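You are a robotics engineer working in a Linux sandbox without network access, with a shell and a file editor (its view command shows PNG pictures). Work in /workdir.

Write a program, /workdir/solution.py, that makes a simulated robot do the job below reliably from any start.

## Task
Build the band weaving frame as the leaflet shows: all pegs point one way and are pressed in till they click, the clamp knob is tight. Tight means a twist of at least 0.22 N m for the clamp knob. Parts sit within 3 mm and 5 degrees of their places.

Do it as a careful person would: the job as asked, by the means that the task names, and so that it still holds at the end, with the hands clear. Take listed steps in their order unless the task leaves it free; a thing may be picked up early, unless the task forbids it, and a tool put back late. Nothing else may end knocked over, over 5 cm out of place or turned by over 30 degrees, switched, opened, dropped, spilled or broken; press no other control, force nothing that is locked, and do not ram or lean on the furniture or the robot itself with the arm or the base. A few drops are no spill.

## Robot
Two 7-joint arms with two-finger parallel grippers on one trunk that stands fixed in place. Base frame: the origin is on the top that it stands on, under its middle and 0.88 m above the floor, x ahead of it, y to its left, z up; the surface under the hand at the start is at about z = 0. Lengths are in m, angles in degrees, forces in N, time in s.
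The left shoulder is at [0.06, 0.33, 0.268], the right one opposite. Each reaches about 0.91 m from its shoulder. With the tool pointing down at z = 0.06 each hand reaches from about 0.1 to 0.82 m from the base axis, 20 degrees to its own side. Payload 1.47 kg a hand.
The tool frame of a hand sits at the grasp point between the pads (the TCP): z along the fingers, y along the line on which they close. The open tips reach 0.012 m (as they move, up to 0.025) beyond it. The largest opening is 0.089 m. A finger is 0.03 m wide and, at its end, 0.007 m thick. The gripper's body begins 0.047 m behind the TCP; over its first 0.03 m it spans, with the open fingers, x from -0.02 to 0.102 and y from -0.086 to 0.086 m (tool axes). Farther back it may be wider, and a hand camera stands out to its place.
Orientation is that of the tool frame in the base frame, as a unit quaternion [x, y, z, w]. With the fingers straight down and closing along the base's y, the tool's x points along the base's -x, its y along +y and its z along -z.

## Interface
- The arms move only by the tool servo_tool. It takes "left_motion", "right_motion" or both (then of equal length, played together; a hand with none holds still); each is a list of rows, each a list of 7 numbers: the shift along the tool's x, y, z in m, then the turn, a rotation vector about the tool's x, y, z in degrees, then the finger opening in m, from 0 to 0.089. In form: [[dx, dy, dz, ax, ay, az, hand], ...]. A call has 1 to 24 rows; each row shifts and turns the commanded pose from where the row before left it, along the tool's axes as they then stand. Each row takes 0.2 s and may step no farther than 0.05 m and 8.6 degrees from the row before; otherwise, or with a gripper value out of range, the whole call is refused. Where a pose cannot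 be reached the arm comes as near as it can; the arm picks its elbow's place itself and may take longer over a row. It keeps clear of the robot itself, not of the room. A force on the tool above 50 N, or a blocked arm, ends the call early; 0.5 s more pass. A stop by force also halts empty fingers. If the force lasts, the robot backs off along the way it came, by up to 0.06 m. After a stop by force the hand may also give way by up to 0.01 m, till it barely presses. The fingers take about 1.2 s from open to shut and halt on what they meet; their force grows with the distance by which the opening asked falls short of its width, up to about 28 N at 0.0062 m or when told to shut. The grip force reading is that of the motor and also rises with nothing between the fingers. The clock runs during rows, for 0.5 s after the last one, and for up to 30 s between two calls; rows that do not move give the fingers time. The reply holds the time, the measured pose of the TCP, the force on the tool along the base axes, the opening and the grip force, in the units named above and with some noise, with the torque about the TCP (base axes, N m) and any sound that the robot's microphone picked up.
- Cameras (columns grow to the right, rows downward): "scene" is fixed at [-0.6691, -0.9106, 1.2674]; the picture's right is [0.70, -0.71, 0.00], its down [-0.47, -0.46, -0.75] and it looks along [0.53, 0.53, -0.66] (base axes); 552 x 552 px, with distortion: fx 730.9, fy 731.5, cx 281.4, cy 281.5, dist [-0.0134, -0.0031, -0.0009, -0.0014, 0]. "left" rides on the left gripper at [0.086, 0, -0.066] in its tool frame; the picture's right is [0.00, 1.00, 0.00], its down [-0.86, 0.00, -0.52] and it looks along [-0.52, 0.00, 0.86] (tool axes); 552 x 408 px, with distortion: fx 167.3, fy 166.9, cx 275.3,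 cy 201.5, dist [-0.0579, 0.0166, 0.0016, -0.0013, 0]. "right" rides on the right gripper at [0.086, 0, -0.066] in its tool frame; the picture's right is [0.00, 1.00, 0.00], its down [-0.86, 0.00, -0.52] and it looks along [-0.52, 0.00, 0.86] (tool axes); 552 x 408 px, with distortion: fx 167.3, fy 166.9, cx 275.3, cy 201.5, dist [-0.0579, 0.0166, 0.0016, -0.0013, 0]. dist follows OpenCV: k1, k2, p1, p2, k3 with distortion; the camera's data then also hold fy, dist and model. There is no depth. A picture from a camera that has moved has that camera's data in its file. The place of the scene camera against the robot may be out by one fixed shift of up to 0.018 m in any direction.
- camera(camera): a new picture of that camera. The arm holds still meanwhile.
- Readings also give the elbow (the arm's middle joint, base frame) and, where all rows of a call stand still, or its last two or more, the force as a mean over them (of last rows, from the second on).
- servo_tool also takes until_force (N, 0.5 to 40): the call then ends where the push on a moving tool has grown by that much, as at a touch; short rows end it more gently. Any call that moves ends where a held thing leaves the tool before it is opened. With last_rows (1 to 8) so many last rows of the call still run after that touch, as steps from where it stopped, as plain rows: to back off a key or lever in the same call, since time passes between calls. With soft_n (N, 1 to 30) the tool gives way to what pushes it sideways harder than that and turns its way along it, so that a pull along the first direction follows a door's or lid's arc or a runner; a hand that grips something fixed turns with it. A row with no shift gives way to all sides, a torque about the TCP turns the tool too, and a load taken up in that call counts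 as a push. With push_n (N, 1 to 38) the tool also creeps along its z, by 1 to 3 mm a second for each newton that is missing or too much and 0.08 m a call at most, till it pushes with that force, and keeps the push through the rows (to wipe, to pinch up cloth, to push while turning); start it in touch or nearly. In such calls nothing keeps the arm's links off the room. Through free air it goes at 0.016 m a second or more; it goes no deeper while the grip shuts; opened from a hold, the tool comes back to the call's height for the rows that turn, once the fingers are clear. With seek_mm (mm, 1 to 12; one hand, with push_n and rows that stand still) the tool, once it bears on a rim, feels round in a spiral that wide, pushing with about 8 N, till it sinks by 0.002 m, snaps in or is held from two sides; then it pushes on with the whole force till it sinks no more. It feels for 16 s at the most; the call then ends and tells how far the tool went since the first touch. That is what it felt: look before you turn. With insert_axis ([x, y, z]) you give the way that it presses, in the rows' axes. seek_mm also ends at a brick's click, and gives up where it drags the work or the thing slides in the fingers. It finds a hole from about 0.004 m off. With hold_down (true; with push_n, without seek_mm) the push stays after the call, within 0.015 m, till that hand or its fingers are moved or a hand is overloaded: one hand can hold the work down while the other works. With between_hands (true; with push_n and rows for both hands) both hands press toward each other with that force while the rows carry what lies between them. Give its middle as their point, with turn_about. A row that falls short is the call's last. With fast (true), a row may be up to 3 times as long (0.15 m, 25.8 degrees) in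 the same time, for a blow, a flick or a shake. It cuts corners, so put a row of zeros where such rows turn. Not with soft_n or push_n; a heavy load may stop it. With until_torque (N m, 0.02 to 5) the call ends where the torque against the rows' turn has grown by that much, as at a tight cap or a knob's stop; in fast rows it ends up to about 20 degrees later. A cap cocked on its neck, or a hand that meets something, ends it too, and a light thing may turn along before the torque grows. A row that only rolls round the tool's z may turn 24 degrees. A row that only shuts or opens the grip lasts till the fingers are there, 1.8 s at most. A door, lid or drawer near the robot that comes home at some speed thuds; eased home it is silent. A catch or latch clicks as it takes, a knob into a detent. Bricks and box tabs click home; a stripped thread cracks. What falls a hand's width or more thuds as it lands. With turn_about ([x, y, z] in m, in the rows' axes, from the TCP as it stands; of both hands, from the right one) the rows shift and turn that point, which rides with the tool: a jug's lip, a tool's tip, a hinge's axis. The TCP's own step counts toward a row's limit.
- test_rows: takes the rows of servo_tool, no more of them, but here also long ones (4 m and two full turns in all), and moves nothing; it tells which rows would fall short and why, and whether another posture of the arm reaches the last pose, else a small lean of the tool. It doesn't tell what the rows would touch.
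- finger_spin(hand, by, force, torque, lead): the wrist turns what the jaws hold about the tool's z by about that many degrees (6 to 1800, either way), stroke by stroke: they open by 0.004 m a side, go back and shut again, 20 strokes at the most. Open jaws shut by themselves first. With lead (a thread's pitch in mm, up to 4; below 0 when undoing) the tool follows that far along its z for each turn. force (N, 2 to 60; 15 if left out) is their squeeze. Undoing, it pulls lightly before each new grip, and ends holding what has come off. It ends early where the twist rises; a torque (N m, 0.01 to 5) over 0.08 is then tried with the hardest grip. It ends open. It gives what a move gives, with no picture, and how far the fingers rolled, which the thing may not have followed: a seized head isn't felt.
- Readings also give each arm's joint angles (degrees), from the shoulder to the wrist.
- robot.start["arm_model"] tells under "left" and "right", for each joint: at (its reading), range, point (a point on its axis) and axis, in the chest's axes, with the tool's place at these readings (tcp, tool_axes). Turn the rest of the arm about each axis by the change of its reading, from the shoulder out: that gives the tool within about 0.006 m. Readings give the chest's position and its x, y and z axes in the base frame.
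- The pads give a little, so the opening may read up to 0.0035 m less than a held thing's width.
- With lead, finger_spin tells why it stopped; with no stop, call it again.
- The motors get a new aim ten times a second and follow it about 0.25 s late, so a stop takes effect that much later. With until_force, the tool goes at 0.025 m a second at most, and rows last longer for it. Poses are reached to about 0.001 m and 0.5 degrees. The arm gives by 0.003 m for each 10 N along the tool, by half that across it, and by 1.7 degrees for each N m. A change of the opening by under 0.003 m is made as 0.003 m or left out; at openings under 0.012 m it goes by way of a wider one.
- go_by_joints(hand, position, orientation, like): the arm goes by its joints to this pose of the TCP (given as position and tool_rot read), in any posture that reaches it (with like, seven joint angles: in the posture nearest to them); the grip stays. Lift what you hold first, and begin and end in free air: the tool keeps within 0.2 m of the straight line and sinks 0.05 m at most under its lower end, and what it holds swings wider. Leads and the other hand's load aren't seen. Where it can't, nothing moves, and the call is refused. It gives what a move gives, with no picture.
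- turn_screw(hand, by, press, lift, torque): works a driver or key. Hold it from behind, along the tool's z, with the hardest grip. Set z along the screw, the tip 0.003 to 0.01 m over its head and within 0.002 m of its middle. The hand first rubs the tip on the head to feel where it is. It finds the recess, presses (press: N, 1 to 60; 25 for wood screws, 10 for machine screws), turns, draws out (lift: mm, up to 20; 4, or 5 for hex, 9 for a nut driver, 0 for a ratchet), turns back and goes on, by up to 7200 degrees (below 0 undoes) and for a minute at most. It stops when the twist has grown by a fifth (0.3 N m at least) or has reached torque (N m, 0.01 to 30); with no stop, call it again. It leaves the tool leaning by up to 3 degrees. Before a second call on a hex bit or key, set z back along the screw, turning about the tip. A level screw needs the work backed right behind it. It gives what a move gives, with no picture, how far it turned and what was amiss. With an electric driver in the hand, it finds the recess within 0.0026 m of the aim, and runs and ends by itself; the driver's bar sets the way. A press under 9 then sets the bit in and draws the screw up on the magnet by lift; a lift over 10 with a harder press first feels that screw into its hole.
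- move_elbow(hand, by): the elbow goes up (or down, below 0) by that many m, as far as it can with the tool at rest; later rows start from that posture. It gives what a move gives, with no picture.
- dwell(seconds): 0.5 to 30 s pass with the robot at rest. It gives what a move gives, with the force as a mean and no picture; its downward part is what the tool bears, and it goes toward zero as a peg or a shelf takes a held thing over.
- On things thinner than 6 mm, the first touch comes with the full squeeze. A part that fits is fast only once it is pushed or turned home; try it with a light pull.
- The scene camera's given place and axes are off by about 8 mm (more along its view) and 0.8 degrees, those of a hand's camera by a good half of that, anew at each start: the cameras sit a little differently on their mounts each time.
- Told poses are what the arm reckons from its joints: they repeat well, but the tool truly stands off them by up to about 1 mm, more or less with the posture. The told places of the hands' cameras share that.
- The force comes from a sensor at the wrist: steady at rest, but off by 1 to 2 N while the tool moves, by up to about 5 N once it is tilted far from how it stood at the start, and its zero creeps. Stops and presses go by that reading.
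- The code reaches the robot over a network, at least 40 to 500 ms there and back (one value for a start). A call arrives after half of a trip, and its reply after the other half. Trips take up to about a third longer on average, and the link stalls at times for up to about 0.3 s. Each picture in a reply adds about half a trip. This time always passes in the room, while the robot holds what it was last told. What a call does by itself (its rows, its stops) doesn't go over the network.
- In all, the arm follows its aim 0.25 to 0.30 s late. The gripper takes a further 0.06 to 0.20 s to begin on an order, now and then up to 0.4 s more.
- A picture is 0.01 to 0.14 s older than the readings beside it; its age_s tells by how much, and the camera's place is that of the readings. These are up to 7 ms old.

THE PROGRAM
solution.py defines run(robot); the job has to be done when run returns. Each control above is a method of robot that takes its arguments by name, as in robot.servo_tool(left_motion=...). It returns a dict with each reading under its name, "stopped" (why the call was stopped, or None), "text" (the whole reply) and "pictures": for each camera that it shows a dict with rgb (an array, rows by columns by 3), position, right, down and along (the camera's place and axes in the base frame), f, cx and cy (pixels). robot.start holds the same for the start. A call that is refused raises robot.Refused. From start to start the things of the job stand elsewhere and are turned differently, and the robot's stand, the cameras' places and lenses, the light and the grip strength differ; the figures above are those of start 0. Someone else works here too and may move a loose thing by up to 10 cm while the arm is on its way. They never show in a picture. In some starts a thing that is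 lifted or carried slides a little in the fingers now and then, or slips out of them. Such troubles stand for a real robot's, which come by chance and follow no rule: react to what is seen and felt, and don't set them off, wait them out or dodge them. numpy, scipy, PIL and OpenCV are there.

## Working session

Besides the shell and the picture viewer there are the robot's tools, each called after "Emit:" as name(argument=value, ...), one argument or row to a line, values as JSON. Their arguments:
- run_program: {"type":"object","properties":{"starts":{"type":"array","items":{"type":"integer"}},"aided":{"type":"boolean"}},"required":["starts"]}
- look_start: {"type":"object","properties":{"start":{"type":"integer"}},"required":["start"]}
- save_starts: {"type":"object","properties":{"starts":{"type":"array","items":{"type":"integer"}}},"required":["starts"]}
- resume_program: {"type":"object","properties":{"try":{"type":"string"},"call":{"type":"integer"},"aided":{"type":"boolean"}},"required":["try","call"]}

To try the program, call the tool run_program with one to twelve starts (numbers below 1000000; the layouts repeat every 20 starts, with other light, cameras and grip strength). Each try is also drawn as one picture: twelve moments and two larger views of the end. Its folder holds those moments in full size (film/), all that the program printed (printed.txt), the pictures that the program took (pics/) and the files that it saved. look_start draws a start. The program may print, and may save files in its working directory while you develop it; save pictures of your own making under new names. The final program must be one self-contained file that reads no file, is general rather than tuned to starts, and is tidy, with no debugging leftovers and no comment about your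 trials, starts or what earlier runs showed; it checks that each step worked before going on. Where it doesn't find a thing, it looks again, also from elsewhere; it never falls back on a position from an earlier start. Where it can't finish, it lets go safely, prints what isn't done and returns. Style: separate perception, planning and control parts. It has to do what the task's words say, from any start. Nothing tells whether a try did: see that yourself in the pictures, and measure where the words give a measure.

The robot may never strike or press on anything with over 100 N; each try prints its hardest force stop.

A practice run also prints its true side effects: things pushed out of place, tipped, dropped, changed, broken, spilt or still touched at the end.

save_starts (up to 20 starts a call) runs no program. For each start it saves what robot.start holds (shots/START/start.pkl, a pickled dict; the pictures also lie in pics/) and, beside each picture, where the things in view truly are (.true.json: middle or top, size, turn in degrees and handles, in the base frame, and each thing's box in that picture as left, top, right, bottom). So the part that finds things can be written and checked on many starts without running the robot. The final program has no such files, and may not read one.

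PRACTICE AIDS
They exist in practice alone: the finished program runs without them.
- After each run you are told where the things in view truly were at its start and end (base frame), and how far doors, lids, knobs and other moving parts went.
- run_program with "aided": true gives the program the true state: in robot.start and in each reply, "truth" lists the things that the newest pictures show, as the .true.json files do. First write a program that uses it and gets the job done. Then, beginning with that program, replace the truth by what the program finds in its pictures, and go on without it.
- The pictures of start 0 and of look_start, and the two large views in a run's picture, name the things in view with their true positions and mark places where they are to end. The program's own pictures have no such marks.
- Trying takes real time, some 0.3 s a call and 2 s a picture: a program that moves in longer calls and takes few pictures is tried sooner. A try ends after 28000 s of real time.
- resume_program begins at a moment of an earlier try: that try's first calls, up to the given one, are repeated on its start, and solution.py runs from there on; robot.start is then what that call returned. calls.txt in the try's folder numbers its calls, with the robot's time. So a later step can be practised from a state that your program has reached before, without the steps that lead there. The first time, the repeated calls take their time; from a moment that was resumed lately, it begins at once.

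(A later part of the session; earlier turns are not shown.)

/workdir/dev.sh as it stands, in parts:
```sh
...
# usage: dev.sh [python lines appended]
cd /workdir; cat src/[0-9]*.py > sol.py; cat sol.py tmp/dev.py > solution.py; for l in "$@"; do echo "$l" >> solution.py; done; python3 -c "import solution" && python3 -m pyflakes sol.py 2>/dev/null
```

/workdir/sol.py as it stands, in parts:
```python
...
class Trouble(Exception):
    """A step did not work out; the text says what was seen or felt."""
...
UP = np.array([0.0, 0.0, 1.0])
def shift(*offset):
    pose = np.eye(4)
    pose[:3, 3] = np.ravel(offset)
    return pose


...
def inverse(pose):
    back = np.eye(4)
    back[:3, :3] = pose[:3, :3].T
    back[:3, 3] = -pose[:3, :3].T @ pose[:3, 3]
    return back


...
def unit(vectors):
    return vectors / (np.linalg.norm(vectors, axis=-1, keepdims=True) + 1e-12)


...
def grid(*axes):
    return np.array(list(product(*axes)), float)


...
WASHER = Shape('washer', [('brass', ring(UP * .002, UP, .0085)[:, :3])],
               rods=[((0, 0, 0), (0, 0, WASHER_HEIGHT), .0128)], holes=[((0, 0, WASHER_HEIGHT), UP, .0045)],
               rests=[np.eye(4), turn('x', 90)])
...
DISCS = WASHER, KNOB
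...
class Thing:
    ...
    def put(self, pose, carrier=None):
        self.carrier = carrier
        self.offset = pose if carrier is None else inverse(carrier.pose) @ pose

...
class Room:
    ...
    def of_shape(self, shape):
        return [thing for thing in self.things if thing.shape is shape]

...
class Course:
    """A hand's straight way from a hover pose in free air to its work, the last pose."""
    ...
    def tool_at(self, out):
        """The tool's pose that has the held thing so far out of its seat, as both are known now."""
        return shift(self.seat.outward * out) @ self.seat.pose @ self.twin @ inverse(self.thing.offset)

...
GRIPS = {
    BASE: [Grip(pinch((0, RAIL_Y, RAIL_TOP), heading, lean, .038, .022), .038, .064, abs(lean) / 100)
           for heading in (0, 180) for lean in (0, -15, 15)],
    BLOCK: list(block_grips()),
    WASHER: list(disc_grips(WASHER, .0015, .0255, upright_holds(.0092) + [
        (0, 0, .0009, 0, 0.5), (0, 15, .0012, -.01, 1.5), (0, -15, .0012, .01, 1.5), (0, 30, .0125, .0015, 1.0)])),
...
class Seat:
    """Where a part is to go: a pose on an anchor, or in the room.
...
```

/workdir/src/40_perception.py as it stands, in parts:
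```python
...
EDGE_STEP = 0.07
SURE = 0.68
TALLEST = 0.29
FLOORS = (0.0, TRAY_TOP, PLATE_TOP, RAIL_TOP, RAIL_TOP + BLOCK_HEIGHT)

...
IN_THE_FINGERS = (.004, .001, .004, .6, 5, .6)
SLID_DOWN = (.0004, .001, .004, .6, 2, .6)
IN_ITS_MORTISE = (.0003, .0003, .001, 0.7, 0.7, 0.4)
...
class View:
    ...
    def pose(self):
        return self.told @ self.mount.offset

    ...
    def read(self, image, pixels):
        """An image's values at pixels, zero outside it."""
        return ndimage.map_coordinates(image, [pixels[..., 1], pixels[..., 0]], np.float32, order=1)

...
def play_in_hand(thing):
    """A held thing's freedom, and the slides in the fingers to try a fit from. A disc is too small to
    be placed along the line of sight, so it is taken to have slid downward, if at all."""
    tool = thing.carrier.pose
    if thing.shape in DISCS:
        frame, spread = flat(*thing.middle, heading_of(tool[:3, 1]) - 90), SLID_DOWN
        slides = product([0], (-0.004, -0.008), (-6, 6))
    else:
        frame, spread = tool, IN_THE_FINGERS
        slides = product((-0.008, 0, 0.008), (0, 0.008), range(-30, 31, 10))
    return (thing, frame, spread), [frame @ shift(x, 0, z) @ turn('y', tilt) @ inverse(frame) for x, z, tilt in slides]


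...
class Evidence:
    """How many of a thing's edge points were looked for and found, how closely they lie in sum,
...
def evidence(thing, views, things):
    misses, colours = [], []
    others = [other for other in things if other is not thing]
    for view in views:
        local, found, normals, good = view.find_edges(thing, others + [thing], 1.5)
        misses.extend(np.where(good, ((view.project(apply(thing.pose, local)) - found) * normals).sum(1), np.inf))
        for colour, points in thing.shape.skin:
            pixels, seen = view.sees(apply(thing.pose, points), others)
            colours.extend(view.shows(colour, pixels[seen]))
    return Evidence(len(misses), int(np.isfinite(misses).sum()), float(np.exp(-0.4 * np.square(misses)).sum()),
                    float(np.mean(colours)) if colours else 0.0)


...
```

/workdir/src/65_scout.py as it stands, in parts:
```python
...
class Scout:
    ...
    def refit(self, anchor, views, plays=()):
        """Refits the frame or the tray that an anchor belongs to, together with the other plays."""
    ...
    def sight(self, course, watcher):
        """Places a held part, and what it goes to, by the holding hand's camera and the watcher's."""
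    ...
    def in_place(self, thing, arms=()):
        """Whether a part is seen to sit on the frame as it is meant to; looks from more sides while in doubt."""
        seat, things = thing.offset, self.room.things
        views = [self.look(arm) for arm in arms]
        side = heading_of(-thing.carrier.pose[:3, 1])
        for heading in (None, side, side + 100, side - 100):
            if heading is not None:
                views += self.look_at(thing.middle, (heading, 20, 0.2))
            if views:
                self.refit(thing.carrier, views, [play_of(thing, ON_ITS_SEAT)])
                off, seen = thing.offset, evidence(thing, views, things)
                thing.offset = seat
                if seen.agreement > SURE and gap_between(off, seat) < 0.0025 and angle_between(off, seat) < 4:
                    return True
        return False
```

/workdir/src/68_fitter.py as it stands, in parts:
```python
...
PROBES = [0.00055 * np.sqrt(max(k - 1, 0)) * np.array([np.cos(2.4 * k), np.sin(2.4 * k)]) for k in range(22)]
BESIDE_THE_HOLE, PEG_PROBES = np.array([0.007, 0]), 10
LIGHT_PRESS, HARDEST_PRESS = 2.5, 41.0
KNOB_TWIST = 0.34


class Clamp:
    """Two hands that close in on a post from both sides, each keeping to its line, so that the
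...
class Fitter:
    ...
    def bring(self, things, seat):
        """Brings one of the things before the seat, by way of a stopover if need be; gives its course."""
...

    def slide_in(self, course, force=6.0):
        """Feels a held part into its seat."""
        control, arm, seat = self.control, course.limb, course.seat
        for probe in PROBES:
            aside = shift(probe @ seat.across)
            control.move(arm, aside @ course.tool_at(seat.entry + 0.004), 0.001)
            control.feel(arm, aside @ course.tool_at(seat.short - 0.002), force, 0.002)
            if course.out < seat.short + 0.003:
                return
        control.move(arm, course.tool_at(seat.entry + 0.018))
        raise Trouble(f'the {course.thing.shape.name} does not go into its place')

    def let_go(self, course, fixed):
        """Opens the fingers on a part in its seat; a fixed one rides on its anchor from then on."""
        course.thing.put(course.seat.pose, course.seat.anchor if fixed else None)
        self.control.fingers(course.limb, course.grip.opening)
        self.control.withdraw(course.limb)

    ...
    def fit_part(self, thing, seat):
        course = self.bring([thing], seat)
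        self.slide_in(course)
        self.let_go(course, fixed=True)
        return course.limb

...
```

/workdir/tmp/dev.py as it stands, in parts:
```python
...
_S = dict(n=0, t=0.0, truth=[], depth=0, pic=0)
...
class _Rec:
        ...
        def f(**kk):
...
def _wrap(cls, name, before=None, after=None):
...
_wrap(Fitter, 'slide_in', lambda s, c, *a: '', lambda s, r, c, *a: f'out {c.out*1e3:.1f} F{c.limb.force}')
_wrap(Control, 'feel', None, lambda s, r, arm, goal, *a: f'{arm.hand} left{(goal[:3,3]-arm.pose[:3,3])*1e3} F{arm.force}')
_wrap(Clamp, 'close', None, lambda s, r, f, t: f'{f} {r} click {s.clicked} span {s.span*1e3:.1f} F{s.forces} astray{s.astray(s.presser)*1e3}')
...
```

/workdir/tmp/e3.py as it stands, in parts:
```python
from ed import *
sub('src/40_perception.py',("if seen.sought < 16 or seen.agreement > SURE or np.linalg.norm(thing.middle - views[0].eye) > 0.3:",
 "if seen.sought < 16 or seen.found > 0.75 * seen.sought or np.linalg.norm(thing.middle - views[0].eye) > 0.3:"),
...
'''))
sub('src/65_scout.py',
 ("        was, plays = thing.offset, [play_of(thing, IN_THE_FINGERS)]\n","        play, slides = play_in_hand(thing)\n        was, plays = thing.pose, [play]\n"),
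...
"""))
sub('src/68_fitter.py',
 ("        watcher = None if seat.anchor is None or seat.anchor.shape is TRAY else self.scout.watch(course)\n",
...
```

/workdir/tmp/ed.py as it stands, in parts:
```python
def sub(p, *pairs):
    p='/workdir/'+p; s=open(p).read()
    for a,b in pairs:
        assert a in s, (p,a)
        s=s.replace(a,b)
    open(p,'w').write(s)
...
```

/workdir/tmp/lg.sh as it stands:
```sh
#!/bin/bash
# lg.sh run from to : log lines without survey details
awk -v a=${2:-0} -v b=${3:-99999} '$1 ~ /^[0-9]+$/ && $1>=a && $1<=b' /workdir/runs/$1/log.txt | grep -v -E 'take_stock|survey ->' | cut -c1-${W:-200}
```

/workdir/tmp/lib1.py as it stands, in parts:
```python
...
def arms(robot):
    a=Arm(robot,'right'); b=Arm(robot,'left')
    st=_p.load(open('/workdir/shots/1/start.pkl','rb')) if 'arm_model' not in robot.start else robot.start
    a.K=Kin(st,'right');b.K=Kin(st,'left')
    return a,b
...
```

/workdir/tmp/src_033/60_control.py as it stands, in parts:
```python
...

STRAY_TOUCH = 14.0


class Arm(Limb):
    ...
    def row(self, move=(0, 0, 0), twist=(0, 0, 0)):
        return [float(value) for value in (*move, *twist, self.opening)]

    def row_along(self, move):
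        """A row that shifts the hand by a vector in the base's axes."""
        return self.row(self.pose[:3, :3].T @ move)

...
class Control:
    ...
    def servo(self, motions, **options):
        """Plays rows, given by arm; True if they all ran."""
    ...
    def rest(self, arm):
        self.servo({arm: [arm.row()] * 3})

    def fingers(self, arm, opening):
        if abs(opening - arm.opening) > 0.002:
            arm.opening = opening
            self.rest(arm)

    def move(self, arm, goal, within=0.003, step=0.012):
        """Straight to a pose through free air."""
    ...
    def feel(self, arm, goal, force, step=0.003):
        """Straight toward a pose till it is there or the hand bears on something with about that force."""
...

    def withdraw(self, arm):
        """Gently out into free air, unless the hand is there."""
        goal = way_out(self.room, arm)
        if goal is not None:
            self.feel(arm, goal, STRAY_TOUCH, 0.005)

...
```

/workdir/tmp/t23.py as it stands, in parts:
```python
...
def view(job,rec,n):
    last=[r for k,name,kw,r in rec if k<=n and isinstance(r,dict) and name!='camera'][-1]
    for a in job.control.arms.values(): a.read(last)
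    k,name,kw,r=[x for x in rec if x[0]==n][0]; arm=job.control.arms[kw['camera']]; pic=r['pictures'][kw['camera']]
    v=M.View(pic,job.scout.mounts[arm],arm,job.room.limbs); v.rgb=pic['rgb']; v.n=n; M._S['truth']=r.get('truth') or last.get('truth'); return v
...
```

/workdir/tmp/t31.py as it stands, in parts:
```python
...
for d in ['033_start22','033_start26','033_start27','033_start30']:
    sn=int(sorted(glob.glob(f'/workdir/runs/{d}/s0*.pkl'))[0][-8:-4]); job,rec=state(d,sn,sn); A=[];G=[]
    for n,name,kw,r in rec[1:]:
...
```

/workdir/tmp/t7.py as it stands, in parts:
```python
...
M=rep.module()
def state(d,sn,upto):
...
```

```bash
cd /workdir/tmp && W=170 ./lg.sh 034_start34 255 520 | grep -v -E "step ->|turn |side_views|views \[" | cut -c1-170 | grep -v -E "MOVED (short|tall|tension)" | head -120
```

```text
 255    534 feel -> left left[-0.7 -0.1  0.2] F[ 0.4 -1.   1.1] [0.0s]
 258    542 onward -> left c0.00 at[261 -54 119] z[-0.31, 0.45, -0.84] q[61 27  0 99  3 87  4] [0.1s]
 261    546 sight -> washer err[-1.   0.4  0.4] yaw -55.4/-145.0 tilt 0 ev25/25,0.77 slid[-0.2 -0.1  0.2] [ 0.   0.8 -0. ] | base err[-0.   1.4 -0.4] yaw 94.6/95.0 tilt 0
 264    550 sight -> washer err[-0.6  0.3  0.8] yaw -55.3/-145.0 tilt 0 ev23/23,0.77 slid[-0.2 -0.1  0.6] [-0.   1.1  0. ] | base err[ 0.1  1.  -0.1] yaw 94.6/95.0 tilt 0
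 268    573 MOVED weaving frame base [-4.  5.  0.] to [285.  84.  53.] yaw 95.0 93.0 tilt 0
 269    575 MOVED weaving frame base [1. 5. 0.] to [286.  89.  53.] yaw 93.0 93.0 tilt 0
 272    578 sight -> washer err[-1.3  0.5  0.6] yaw -55.4/-146.0 tilt 0 ev23/23,0.78 slid[-0.2 -0.1  0.7] [ 0.   1.6 -0. ] | base err[ 1.1 -6.1  1. ] yaw 93.5/93.0 tilt 0
 274    593 STOP servo_tool stopped in row 1 (left hand): it sank and bears again, or is held from two sides; the commanded pose is now the measured one
 274    593 SEEK washer 2.5 0 8 out 7.4 at -2.4 -2.8 t 12.4 F[ 1.  -1.4  8.1] stopped in row 1 (left hand): it sank and bears again, or is held from two sides; the comman
 277    596 sight -> washer err[-1.6  1.2 -3.6] yaw -56.2/-149.0 tilt 64 ev14/22,0.75 slid[-0.3 -0.2 -0.9] [ 0.   1.3 -0. ] | base err[-0.3  0.   0.2] yaw 93.0/93.0 tilt 
 280    607 STOP servo_tool stopped in row 1 (left hand): it sank and bears again, or is held from two sides; the commanded pose is now the measured one
 280    607 SEEK washer -2.5 0 5 out 6.7 at -8.3 -0.8 t 6.8 F[ 0.1 -1.8  4.6] stopped in row 1 (left hand): it sank and bears again, or is held from two sides; the comman
 283    611 sight -> washer err[-1.   1.1 -3.6] yaw -56.7/-150.0 tilt 67 ev13/23,0.78 slid[-0.4 -0.2 -1.2] [ 0.   1.5 -0. ] | base err[-0.2 -0.1  0.2] yaw 93.1/93.0 tilt 
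 285    629 STOP servo_tool stopped in row 1 (left hand): it sank and bears again, or is held from two sides; the commanded pose is now the measured one
 285    629 SEEK washer 0 2.5 8 out 7.4 at -3.4 -1.6 t 15.9 F[ 1.3 -3.   8. ] stopped in row 1 (left hand): it sank and bears again, or is held from two sides; the comman
 288    633 sight -> washer err[-1.2  1.1 -6.1] yaw -57.3/-142.0 tilt 68 ev14/22,0.84 slid[-0.2 -0.1  1.3] [ 0.   1.9 -0. ] | base err[-0.8  1.1 -0.2] yaw 93.3/94.0 tilt 
 290    642 STOP servo_tool stopped in row 1 (left hand): it sank and bears again, or is held from two sides; the commanded pose is now the measured one
 290    642 SEEK washer 0 -2.5 5 out 9.1 at -7.2 -1.0 t 7.0 F[ 0.6 -2.2  4.6] stopped in row 1 (left hand): it sank and bears again, or is held from two sides; the comman
 293    646 sight -> washer err[-0.2  1.1 -6.2] yaw -56.5/-141.0 tilt 68 ev14/22,0.86 slid[-0.1 -0.1  1.6] [ 0.   2.2 -0. ] | base err[-0.8  1.1 -0.1] yaw 93.2/94.0 tilt 
 296    668 MOVED weaving frame base [0. 3. 0.] to [286.  92.  53.] yaw 93.0 93.0 tilt 0
 300    673 sight -> washer err[-1.3  0.7 -6.2] yaw -57.0/-144.0 tilt 71 ev15/22,0.66 slid[-0.3 -0.2  1.9] [-0.   2.3  0. ] | base err[ 0.5  0.2 -0.2] yaw 92.8/93.0 tilt 
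 303    684 STOP servo_tool stopped in row 1 (left hand): it sank and bears again, or is held from two sides; the commanded pose is now the measured one
 303    684 SEEK washer 3.5 -2 8 out 9.7 at -3.5 -0.1 t 7.5 F[-0.3 -1.   7.5] stopped in row 1 (left hand): it sank and bears again, or is held from two sides; the comman
 306    688 sight -> washer err[-2.2  0.4 -4.8] yaw -56.9/-144.0 tilt 71 ev15/19,0.51 slid[-0.7 -0.4  3.6] [-0.   2.5  0. ] | base err[ 0.5  0.4 -0.2] yaw 92.8/93.0 tilt 
 308    695 STOP servo_tool stopped in row 1 (left hand): it sank and bears again, or is held from two sides; the commanded pose is now the measured one
 308    695 SEEK washer 0 0 5 out 11.5 at -3.3 0.9 t 4.6 F[ 1.1 -2.5  3.7] stopped in row 1 (left hand): it sank and bears again, or is held from two sides; the commanded
 310    699 feel -> left left[-0.6  0.  -0.2] F[ 0.6 -1.   1. ] [0.0s]
 322    719 in_place -> False washer err[ -3.1   2.7 -15. ] yaw 93.0/-147.0 tilt 81 ev15/26,0.61 [2.7s]
 322    719 TROUBLE the washer is not seen in its place
 322    719 survey 
 362    786 === STEP the washer
 362    786 first_pick -> g8 right c1.85 at[260 -53 112] z[-0.48, 0.72, -0.5] q[  22    2    0  151   65   69 -151]  [2.0s]
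 371    808 recheck washer err[ 0.4  2.9 -3.7] yaw 35.8/-147.0 tilt 81 ev23/29,0.94
 373    812 recheck washer err[-1.4  0.7 -3.7] yaw 31.8/-147.0 tilt 81 ev27/29,0.98
 375    818 feel -> right left[-0.4 -0.1  0.1] F[-0.1 -0.7 -0.2] [0.0s]
 378    825 onward -> right c0.00 at[261 -29 116] z[-0.42, -0.27, -0.87] q[ 51  11   0 122   9  76  13] [0.2s]
 382    832 sight -> washer err[-2.7 -1.5 -0.6] yaw 33.0/145.0 tilt 9 ev19/22,0.94 slid[ 0.2 -0.3  0.6] [ 0.  -0.5 -0. ] | base err[ 1.7 -0.5  0.6] yaw 92.8/93.0 tilt 0 e
 384    836 sight -> washer err[-2.7 -1.9 -1.6] yaw 33.0/145.0 tilt 9 ev20/22,0.97 slid[ 0.2 -0.2  0. ] [ 0.  -0.6 -0. ] | base err[ 1.4 -0.4  0.6] yaw 92.7/93.0 tilt 0 e
 387    840 sight -> washer err[-3.1 -2.4 -0.9] yaw 32.4/145.0 tilt 9 ev20/22,0.97 slid[ 0.2 -0.3  0.1] [ 0.  -0.5 -0. ] | base err[ 1.7 -0.7  0.5] yaw 92.7/93.0 tilt 0 e
 389    848 STOP servo_tool stopped in row 1 (right hand): it sank and bears again, or is held from two sides; the commanded pose is now the measured one
 389    848 SEEK washer 0 0 8 out 10.0 at 3.5 -1.6 t 5.9 F[-0.9 -1.1  5.8] stopped in row 1 (right hand): it sank and bears again, or is held from two sides; the commande
 392    852 sight -> washer err[-2.3 -2.6 -1.5] yaw 32.8/145.0 tilt 9 ev20/22,0.98 slid[ 0.1 -0.2  0.1] [ 0.  -0.3  0. ] | base err[ 1.5 -0.5  0.6] yaw 92.7/93.0 tilt 0 e
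 395    874 MOVED weaving frame base [ 2. -4.  0.] to [288.  88.  53.] yaw 93.0 95.0 tilt 0
 399    879 TROUBLE the base is not where it was
 400    883 feel -> right left[-0.3  0.  -0.8] F[ 0.3 -1.  -0.2] [0.0s]
 400    883 survey 
 440    950 === STEP the washer
 440    950 onward -> right c0.00 at[269 -41 115] z[-0.49, -0.03, -0.87] q[ 43   6   0 130  20  69  28] [0.2s]
 447    966 sight -> washer err[-5.1 -0.2 -2.1] yaw 4.5/117.0 tilt 10 ev18/22,0.96 slid[-0.   0.1  0. ] [-0.  -0.1  0. ] | base err[0.5 0.3 0.2] yaw 94.5/94.0 tilt 0 ev69
 450    969 sight -> washer err[-4.5 -0.4 -2.4] yaw 4.5/117.0 tilt 10 ev16/22,0.96 slid[-0.   0.2 -0. ] [-0.  -0.5  0. ] | base err[0.2 0.1 0.1] yaw 94.5/94.0 tilt 0 ev72
 452    985 STOP servo_tool stopped in row 1 (right hand): it sank and bears again, or is held from two sides; the commanded pose is now the measured one
 452    985 SEEK washer 0 0 8 out 10.4 at -3.5 4.4 t 14.1 F[ 0.9 -1.3  7.1] stopped in row 1 (right hand): it sank and bears again, or is held from two sides; the command
 453    987 MOVED weaving frame base [-1. -2.  0.] to [287.  86.  53.] yaw 95.0 94.0 tilt 0
 455    989 sight -> washer err[-5.4  0.2 -5.9] yaw 4.6/112.0 tilt 36 ev13/22,0.92 slid[-0.1  0.5 -0.4] [-0.1 -0.9  0. ] | base err[0.2 0.6 0.1] yaw 93.7/94.0 tilt 0 ev73
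 457   1004 STOP servo_tool stopped in row 1 (right hand): it sank and bears again, or is held from two sides; the commanded pose is now the measured one
 457   1004 SEEK washer 2.5 0 8 out 10.1 at 6.7 -0.6 t 12.5 F[ 0.5 -1.6  7.1] stopped in row 1 (right hand): it sank and bears again, or is held from two sides; the comma
 460   1007 sight -> washer err[-6.8  0.2 -6.7] yaw 3.8/110.0 tilt 42 ev11/22,0.77 slid[-0.1  0.6  0.2] [-0.1 -0.9  0. ] | base err[0.3 0.5 0. ] yaw 93.7/94.0 tilt 0 ev71
 466   1033 sight -> washer err[-6.2  0.5 -6.8] yaw 3.8/110.0 tilt 43 ev13/24,0.73 slid[-0.1  0.7  0.1] [-0.  -0.6  0. ] | base err[-0.1  0.8  0.1] yaw 93.6/94.0 tilt 0 e
 469   1044 STOP servo_tool stopped in row 1 (right hand): the force on the tool passed its limit at 50 N (the readings are from after the stop); the commanded pose is no
 469   1044 SEEK washer 0 2.5 8 out 10.4 at 4.6 -0.4 t 7.4 F[ 0.7 -2.7  6.3] stopped in row 1 (right hand): the force on the tool passed its limit at 50 N (the readings a
 472   1048 sight -> washer err[-6.6  0.9 -7.8] yaw 3.5/108.0 tilt 44 ev12/24,0.68 slid[-0.1  1.  -0.5] [-0.  -0.9  0. ] | base err[0.2 0.9 0.2] yaw 93.7/94.0 tilt 0 ev69
 478   1074 sight -> washer err[-6.9  1.  -6.7] yaw 3.5/108.0 tilt 45 ev13/24,0.67 slid[-0.1  1.1  0.3] [-0.  -1.3  0. ] | base err[ 0.  -0.1 -0.1] yaw 93.6/94.0 tilt 0 e
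 484   1100 sight -> washer err[-7.1  1.2 -6.9] yaw 3.7/108.0 tilt 44 ev11/24,0.68 slid[-0.1  1.1  0.1] [-0.  -1.9  0. ] | base err[-0.3 -0.9  0.1] yaw 93.4/94.0 tilt 0 e
 486   1110 STOP servo_tool stopped in row 1 (right hand): it sank and bears again, or is held from two sides; the commanded pose is now the measured one
 486   1110 SEEK washer 3.5 -2 8 out 10.4 at 4.0 -0.8 t 7.7 F[-0.6 -2.1  6.3] stopped in row 1 (right hand): it sank and bears again, or is held from two sides; the comma
 490   1115 sight -> washer err[-6.5  0.5 -7.5] yaw 3.4/107.0 tilt 44 ev13/24,0.67 slid[-0.1  1.1 -0. ] [-0.  -2.5  0. ] | base err[-0.3 -0.   0. ] yaw 93.6/94.0 tilt 0 e
 493   1139 MOVED brass washer [ 1.  1. -9.] to [263. -43.  96.] yaw 106.0 100.0 tilt 59
 494   1141 feel -> right left[ 0.5 -0.1  1.1] F[ 0.  -0.5 -0.5] [0.0s]
 495   1141 in_place -> True washer err[-10.5   1.6  -8.6] yaw 94.0/100.0 tilt 59 ev15/25,0.89 [0.3s]
 495   1141 === STEP the clamp knob
 495   1141 first_pick -> g3 left c0.22 at[202 296  40] z[-0.46, -0.3, -0.84] q[ -7 -14   1 169  18  56  13]  [2.5s]
 503   1158 recheck clamp knob err[ 0.6 -0.3  1.3] yaw -87.0/-87.0 tilt 0 ev36/36,0.98
 505   1162 recheck clamp knob err[ 0.9 -0.5  1.3] yaw -87.0/-87.0 tilt 0 ev37/40,0.94
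 507   1168 feel -> left left[-0.4  0.2 -0.2] F[ 0.1 -0.9  1.2] [0.0s]
 510   1176 onward -> left c0.00 at[256 -46 126] z[-0.3, 0.45, -0.84] q[ 61  25   0 101   3  87   4] [0.1s]
 514   1182 sight -> clamp knob err[0.1 0.1 1.3] yaw -56.0/-169.0 tilt 0 ev35/38,0.83 slid[0.1 0.1 0.1] [ 0.   0.2 -0. ] | base err[-0.7  1.7 -0.3] yaw 93.7/94.0 tilt 0 e
 516   1186 sight -> clamp knob err[-0.3  0.3  0.8] yaw -56.0/-169.0 tilt 1 ev36/38,0.92 slid[0.  0.1 0. ] [ 0.   0.4 -0. ] | base err[-0.7  1.9 -0.3] yaw 93.6/94.0 tilt 
 519   1198 MOVED weaving frame base [-3.  3.  0.] to [284.  89.  53.] yaw 94.0 93.0 tilt 0
 519   1198 MOVED brass washer [ 2.  4. -9.] to [265. -39.  87.] yaw 100.0 107.0 tilt 0
 519   1198 STOP servo_tool stopped in row 1 (left hand): it sank and bears again, or is held from two sides; the commanded pose is now the measured one
 519   1198 SEEK clamp knob 0 0 8 out 1.3 at 4.4 1.4 t 8.5 F[ 0.6 -2.1  7.6] stopped in row 1 (left hand): it sank and bears again, or is held from two sides; the command
```

```bash
cd /workdir/tmp && W=200 ./lg.sh 034_start33 0 130 | head -30; sed -n 1,14p ../runs/034_start33/log.txt | cut -c1-200;  W=200 ./lg.sh 034_start31 296 345 | grep -v MOVED| head -30;  W=200 ./lg.sh 034_start36 195 260 | head -30
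```

```text
   0      0 survey 
  27     38   MOVED weaving frame base [-10.   5.   0.] to [247.  63.  53.] yaw 94.0 95.0 tilt 0
  28     38   MOVED weaving frame base [-27.  14.   0.] to [220.  77.  53.] yaw 95.0 95.0 tilt 0
  29     40   MOVED weaving frame base [-24.  13.   0.] to [196.  90.  53.] yaw 95.0 95.0 tilt 0
  56     76 survey 
   0      0 survey 
  23     31   take_stock -> missing [] views 5 [0.3s]
  23     31   take_stock -> missing [] views 5 [0.0s]
  27     38   MOVED weaving frame base [-10.   5.   0.] to [247.  63.  53.] yaw 94.0 95.0 tilt 0
  28     38   MOVED weaving frame base [-27.  14.   0.] to [220.  77.  53.] yaw 95.0 95.0 tilt 0
  29     40   MOVED weaving frame base [-24.  13.   0.] to [196.  90.  53.] yaw 95.0 95.0 tilt 0
  56     76 survey 
  76    105   take_stock -> missing [] views 5 [0.3s]
  76    105   take_stock -> missing [] views 5 [0.0s]
 109    150   take_stock -> missing [] views 13 [7.7s]
 131    189   take_stock -> missing [] views 17 [5.4s]
 131    189 survey -> 
                base err[-0.2 -0.2 -0.4] yaw 95.0/95.0 tilt 0
                leaflet@[512 143 133]
 296    566 onward -> right c0.01 at[ 293 -270  115] z[-0.01, 0.0, -1.0] q[  15  -39    0  170    0   49 -146] [0.2s]
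 303    579    views ['22/22'] side mount 
 303    579 sight -> washer err[-1.7  0.5  1.2] yaw 160.7/138.0 tilt 0 ev22/22,0.04 slid[-0.  -0.5  3.5] [-0.   1.2  0. ] | base err[-1.6  0.9 -0.2] yaw 100.4/101.0 tilt 0 ev106/107,0.88 [0.3s]
 306    582    views ['22/22'] side mount 
 306    582 sight -> washer err[-1.7  0.7  0.5] yaw 160.4/138.0 tilt 2 ev22/22,0.06 slid[-0.1 -0.5  3.9] [-0.   2.2  0. ] | base err[-1.6  0.8 -0.4] yaw 100.4/101.0 tilt 0 ev95/99,0.87 [0.2s]
 308    602 SEEK washer 0 0 8 out 11.6 at 4.7 -4.4 t 18.4 F[ 0.  -0.4  6.8] None ["right joints allow a turn about the tool's z of: [360.0, -80.0]", 'the right tool went since the first touch: [0.0026
 312    607    views ['22/22'] side mount 
 312    607 sight -> washer err[-1.1  0.2  0.9] yaw 160.5/138.0 tilt 2 ev22/22,0.04 slid[-0.1 -0.4  4.1] [-0.1  2.7  0. ] | base err[-1.3  0.8 -0.2] yaw 100.5/101.0 tilt 0 ev92/95,0.81 [0.3s]
 314    612 STOP servo_tool stopped in row 1 (right hand): it sank and bears again, or is held from two sides; the commanded pose is now the measured one
 314    612 SEEK washer 2.5 0 8 out 11.8 at 1.0 -1.3 t 3.4 F[-1.4 -1.1  4.5] stopped in row 1 (right hand): it sank and bears again, or is held from two sides; the commanded pose is now the measured o
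 317    616    views ['22/22'] side mount 
 317    616 sight -> washer err[-1.4  0.4  0.5] yaw 160.7/138.0 tilt 1 ev22/22,0.16 slid[-0.1 -0.5  4.2] [-0.1  3.7  0. ] | base err[-1.2  0.6 -0. ] yaw 100.5/101.0 tilt 0 ev94/100,0.87 [0.3s]
 319    623 STOP servo_tool stopped in row 1 (right hand): it sank and bears again, or is held from two sides; the commanded pose is now the measured one
 319    623 SEEK washer -2.5 0 5 out 12.1 at 0.7 -0.9 t 5.5 F[ 0.5 -1.6  3. ] stopped in row 1 (right hand): it sank and bears again, or is held from two sides; the commanded pose is now the measured 
 323    628    views ['22/22'] side mount 
 323    628 sight -> washer err[-1.3  0.   0.2] yaw 160.5/138.0 tilt 1 ev22/22,0.04 slid[-0.1 -0.3  4.3] [-0.1  4.4  0. ] | base err[-1.6  0.9  0.1] yaw 100.6/101.0 tilt 0 ev95/98,0.85 [0.3s]
 325    636 STOP servo_tool stopped in row 1 (right hand): it sank and bears again, or is held from two sides; the commanded pose is now the measured one
 325    636 SEEK washer 0 2.5 8 out 12.1 at 0.1 -1.2 t 6.9 F[-0.3 -0.4  6.1] stopped in row 1 (right hand): it sank and bears again, or is held from two sides; the commanded pose is now the measured o
 329    641    views ['22/22'] side mount 
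 329    641 sight -> washer err[-1.7  0.2  0.1] yaw 160.3/138.0 tilt 2 ev22/22,0.12 slid[-0.  -0.1  4.3] [-0.   5.3  0. ] | base err[-1.7  1.7  0. ] yaw 100.4/101.0 tilt 0 ev96/99,0.85 [0.3s]
 331    649 STOP servo_tool stopped in row 1 (right hand): it sank and bears again, or is held from two sides; the commanded pose is now the measured one
 331    649 SEEK washer 0 -2.5 5 out 12.2 at -0.5 -0.8 t 6.7 F[0.5 0.7 3. ] stopped in row 1 (right hand): it sank and bears again, or is held from two sides; the commanded pose is now the measured on
 333    652    views ['22/22'] side mount 
 333    652 sight -> washer err[-1.8  0.8  0.8] yaw 160.7/138.0 tilt 3 ev22/22,0.07 slid[-0.1 -0.2  4.2] [-0.   5.8 -0. ] | base err[-1.1  0.6 -0.1] yaw 100.3/100.0 tilt 0 ev93/100,0.85 [0.3s]
 335    660 STOP servo_tool stopped in row 1 (right hand): it sank and bears again, or is held from two sides; the commanded pose is now the measured one
 335    660 SEEK washer -3.5 2 8 out 12.3 at -0.3 -0.6 t 6.7 F[-0.5 -1.   6. ] stopped in row 1 (right hand): it sank and bears again, or is held from two sides; the commanded pose is now the measured
 338    664    views ['22/22'] side mount 
 338    664 sight -> washer err[-1.4  0.4  0.8] yaw 160.2/137.0 tilt 5 ev22/22,0.18 slid[-0.1 -0.   5.5] [ 0.   5.7 -0. ] | base err[-1.   1.5 -0.6] yaw 100.2/100.0 tilt 0 ev97/101,0.85 [0.3s]
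 340    672 STOP servo_tool stopped in row 1 (right hand): it sank and bears again, or is held from two sides; the commanded pose is now the measured one
 340    672 SEEK washer 3.5 -2 8 out 14.1 at -0.3 -1.1 t 6.4 F[ 0.  -0.3  6.1] stopped in row 1 (right hand): it sank and bears again, or is held from two sides; the commanded pose is now the measured
 229    370 === STEP the tension block
 229    370 first_pick -> g17 left c1.77 at[353 353  62] z[-0.27, -0.12, -0.96] q[ -8  -3   0 149   6  50 -15]  [0.7s]
 232    379 recheck tension block err[-0.4 -0.1  0.3] yaw -91.4/-91.0 tilt 8 ev63/64,0.92
 234    382 recheck tension block err[-0.4 -0.2  0.2] yaw -91.5/-91.0 tilt 8 ev61/63,0.86
 236    386 feel -> left left[-0.9 -0.3 -0.4] F[0.1 0.  0. ] [0.0s]
 239    393 onward -> left c0.01 at[283 -51 100] z[0.25, 0.05, -0.97] q[ 64   4   0 136 -24  38 -87] [0.1s]
 243    400 side_views -> 37 right c2.02 at[ 388 -126  216] z[0.0, 0.77, -0.64] q[ 11 -20  -3 149  60  59  62] [1.8s]
 250    409    views ['49/54', '73/74'] side mount [-0.8 -0.4 -0.2]
 250    409 sight -> tension block err[ 0.7 -1.   0.3] yaw 100.2/100.0 tilt 1 ev73/74,0.88 slid[ 0.3 -0.5  0.6] [-0.   0.5 -0. ] | base err[ 1.1 -0.2 -0.8] yaw 100.2/100.0 tilt 0 ev160/165,0.94 [0.6s]
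 253    411    views ['45/53', '65/72'] side mount [-0.9 -0.4 -0.2]
 253    411 sight -> tension block err[ 1.3 -1.1 -0.3] yaw 100.2/100.0 tilt 1 ev65/72,0.93 slid[ 0.5 -0.6  0.3] [-0.   0.6 -0. ] | base err[ 1.3 -0.3 -1.2] yaw 100.2/100.0 tilt 0 ev128/137,0.91 [0.6s]
 253    411 slide_in 
 260    425   feel -> left left[-0.9  0.4 -3.3] F[-0.3  0.1  0.3] [0.0s]
 260    425 slide_in -> out 1.3 F[-0.3  0.1  0.3] [0.0s]
```

```bash
cd /workdir/tmp && cat > e4.py <<'E'
from ed import *
sub('src/40_perception.py',
 ("SLID_DOWN = (.0004, .001, .004, .6, 2, .6)","SLID_DOWN = (.0004, .001, .004, .6, 3, .6)"),
 ("slides = product([0], (-0.004, -0.008), (-6, 6))","slides = product([0], (0, -0.004, -0.008), range(-60, 61, 12))"),
 ("""    return Evidence(len(misses), int(np.isfinite(misses).sum()), float(np.exp(-0.4 * np.square(misses)).sum()),
                    float(np.mean(colours)) if colours else 0.0)
""","""    colour = max(float(np.mean(colours)) if colours else 0.0, GLEAMING * (thing.shape is WASHER))
    return Evidence(len(misses), int(np.isfinite(misses).sum()), float(np.exp(-0.4 * np.square(misses)).sum()), colour)
"""),
 ("SURE = 0.68\n","SURE = 0.68\nGLEAMING = 0.55  # Brass that mirrors the room counts as this much brass.\n"))
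sub('src/60_control.py',
 ("STRAY_TOUCH = 14.0\n","STRAY_TOUCH, FAINT_TOUCH = 14.0, 1.3\nCREEP = 0.0008\n"),
 ("    def withdraw(self, arm):",'''    def creep(self, arm, depth):
        """Down by that much, in steps too short to press hard; False if it touches something first."""
        self.rest(arm)
        free = arm.force
        for _ in range(round(depth / CREEP)):
            self.servo({arm: [arm.row_along(-CREEP * UP)] + [arm.row()] * 2})
            if (arm.force - free)[2] > FAINT_TOUCH:
                return False
        return True

    def withdraw(self, arm):'''))
sub('src/65_scout.py',
 ("            if views:\n                self.refit(thing.carrier","            if len(views) > (thing.shape in DISCS):\n                self.refit(thing.carrier"))
sub('src/68_fitter.py',
 ("BESIDE_THE_HOLE, PEG_PROBES = np.array([0.007, 0]), 10\n","""BESIDE_THE_HOLE, PEG_PROBES = np.array([0.007, 0]), 10

# The same for a disc, which is known less well across the fingers' closing line than along it.
DISC_PROBES = sorted(0.0011 * grid(range(-7, 8), range(-3, 4)) @ [(1, 0), (0.5, 0.87)],
                     key=lambda probe: np.hypot(probe[0] / 2.3, probe[1]))[:36]
"""),
 ("    def slide_in(self, course, force=6.0):","    def slide_in(self, course):"),
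 ("seat.short - 0.002), force, 0.002)","seat.short - 0.002), 6, 0.002)"),
 ("    def let_go(self",'''    def slip_over_stud(self, course):
        """Feels for the stud's tip with a disc, so lightly that the disc does not turn in the fingers."""
        control, arm, seat = self.control, course.limb, course.seat
        closing = unit(arm.pose[:3, 1] * (1, 1, 0))
        height, depth = seat.entry + 0.0035, 0.008
        for across, along in DISC_PROBES:
            aside = shift(across * np.cross(closing, UP) + along * closing)
            control.move(arm, aside @ course.tool_at(height), 0.0006)
            if control.creep(arm, depth):
                control.feel(arm, aside @ course.tool_at(seat.short - 0.002), 4, 0.001)
                return
            height, depth = course.out + 0.0016, 0.0048
            control.servo({arm: [arm.row_along(0.0025 * UP)]})
        control.move(arm, course.tool_at(seat.entry + 0.018))
        raise Trouble(f'the {course.thing.shape.name} does not go over the stud')

    def let_go(self'''),
 ("""        course = self.bring([thing], seat)
        self.slide_in(course)
""","""        course = self.bring([thing], seat)
        (self.slip_over_stud if thing.shape in DISCS else self.slide_in)(course)
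"""))
sub('tmp/dev.py',("_wrap(Control, 'feel'","_wrap(Control, 'creep', None, lambda s, r, arm, d: f'{r} {arm.pose[:3,3]*1e3} out {s.course.out*1e3:.1f} F{arm.force}')\n_wrap(Control, 'feel'"))
E
python3 e4.py; cd ..; sed -i 's/ && python3 -m pyflakes.*//' dev.sh; ./dev.sh; cd tmp; cat > t33.py <<'E'
"""in-hand fit of a pivoted washer"""
from t23 import *
d='034_start34'
sn=max(int(f[-8:-4]) for f in glob.glob(f'/workdir/runs/{d}/s0*.pkl') if int(f[-8:-4])<261)
for n in (264,272,277,283,306):
    job,rec=state(d,sn,n); arm=job.control.arms['left']; w=job.room.of_shape(M.WASHER)[0]
    for a in job.control.arms.values(): a.read([x[3] for x in rec if x[0]==256][0])
    w.put(arm.pose@M.inverse(M.GRIPS[M.WASHER][3].pose),arm); v=view(job,rec,n); job.scout.look=lambda a:v; M._S['views']=[v]; M._S['view']=v
    c=M.Course([],0,thing=w,grip=M.GRIPS[M.WASHER][3],seat=M.Seat(M.WASHER_SEAT,job.base),limb=arm)
    job.scout.sight(c,None); print('   tilt',np.degrees(np.arccos(w.pose[2,2])))
E
mkdir -p rep; cd rep; python3 ../t33.py | cut -c1-220
```

```text
   views ['24/24'] side mount 
sight -> washer err[-0.1 -0.2  1. ] yaw -55.3/-145.0 tilt 0 ev24/24,0.77 slid[-0.1 -0.1  0.9] [-0.   1.1  0. ] | base err[ 0.1  1.  -0.1] yaw 94.6/95.0 tilt 0 ev134/139,0.97 [0.1s]
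   tilt 0.5719852808589377
   views ['25/25'] side mount 
sight -> washer err[-0.8  0.   0.8] yaw -55.4/-146.0 tilt 0 ev25/25,0.78 slid[-0.1 -0.   1. ] [ 0.   1.6 -0. ] | base err[ 1.9 -9.6  1.7] yaw 93.5/93.0 tilt 0 ev90/142,0.90 [0.1s]
   tilt 0.5803417548336023
   views ['23/23'] side mount 
sight -> washer err[-0.8  0.9  0.3] yaw -56.3/-149.0 tilt 64 ev23/23,0.69 slid[0.1 0.1 3.1] [ -0.1 -60.1  -0.1] | base err[ 1.8 -9.4  1.7] yaw 93.6/93.0 tilt 0 ev87/137,0.90 [0.5s]
   tilt 61.96775924966806
   views ['23/23'] side mount 
sight -> washer err[-0.1  0.8  0.6] yaw -56.7/-150.0 tilt 67 ev23/23,0.75 slid[0.1 0.1 3.1] [ -0.  -60.4  -0. ] | base err[ 1.5 -8.2  1.5] yaw 93.5/93.0 tilt 0 ev90/135,0.95 [0.5s]
   tilt 61.74617280927488
   views ['16/22'] side mount 
sight -> washer err[-1.2  0.3 -6.2] yaw -56.9/-144.0 tilt 71 ev16/22,0.75 slid[-0.1 -0.   2.3] [-0.   0.9  0. ] | base err[ 2.7 -8.6  1.8] yaw 93.8/93.0 tilt 0 ev86/132,0.94 [0.5s]
   tilt 1.4238620283052825
```

```bash
cd /workdir && ls && wc -l src/*.py && cat dev.sh build.sh
```

```text
build.sh
dev.sh
pics
runs
shots
sol.py
solution.py
src
start0
tmp
    23 src/00_head.py
   115 src/10_geometry.py
   234 src/20_parts.py
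   166 src/30_body.py
   487 src/40_perception.py
   338 src/50_planning.py
   341 src/55_handling.py
   197 src/60_control.py
   208 src/65_scout.py
   307 src/68_fitter.py
   115 src/70_job.py
  2531 total
#!/bin/bash
# usage: dev.sh [python lines appended]
cd /workdir; cat src/[0-9]*.py > sol.py; cat sol.py tmp/dev.py > solution.py; for l in "$@"; do echo "$l" >> solution.py; done; python3 -c "import solution"
#!/bin/bash
cd /workdir; cat src/[0-9]*.py > sol.py; cp sol.py solution.py
```

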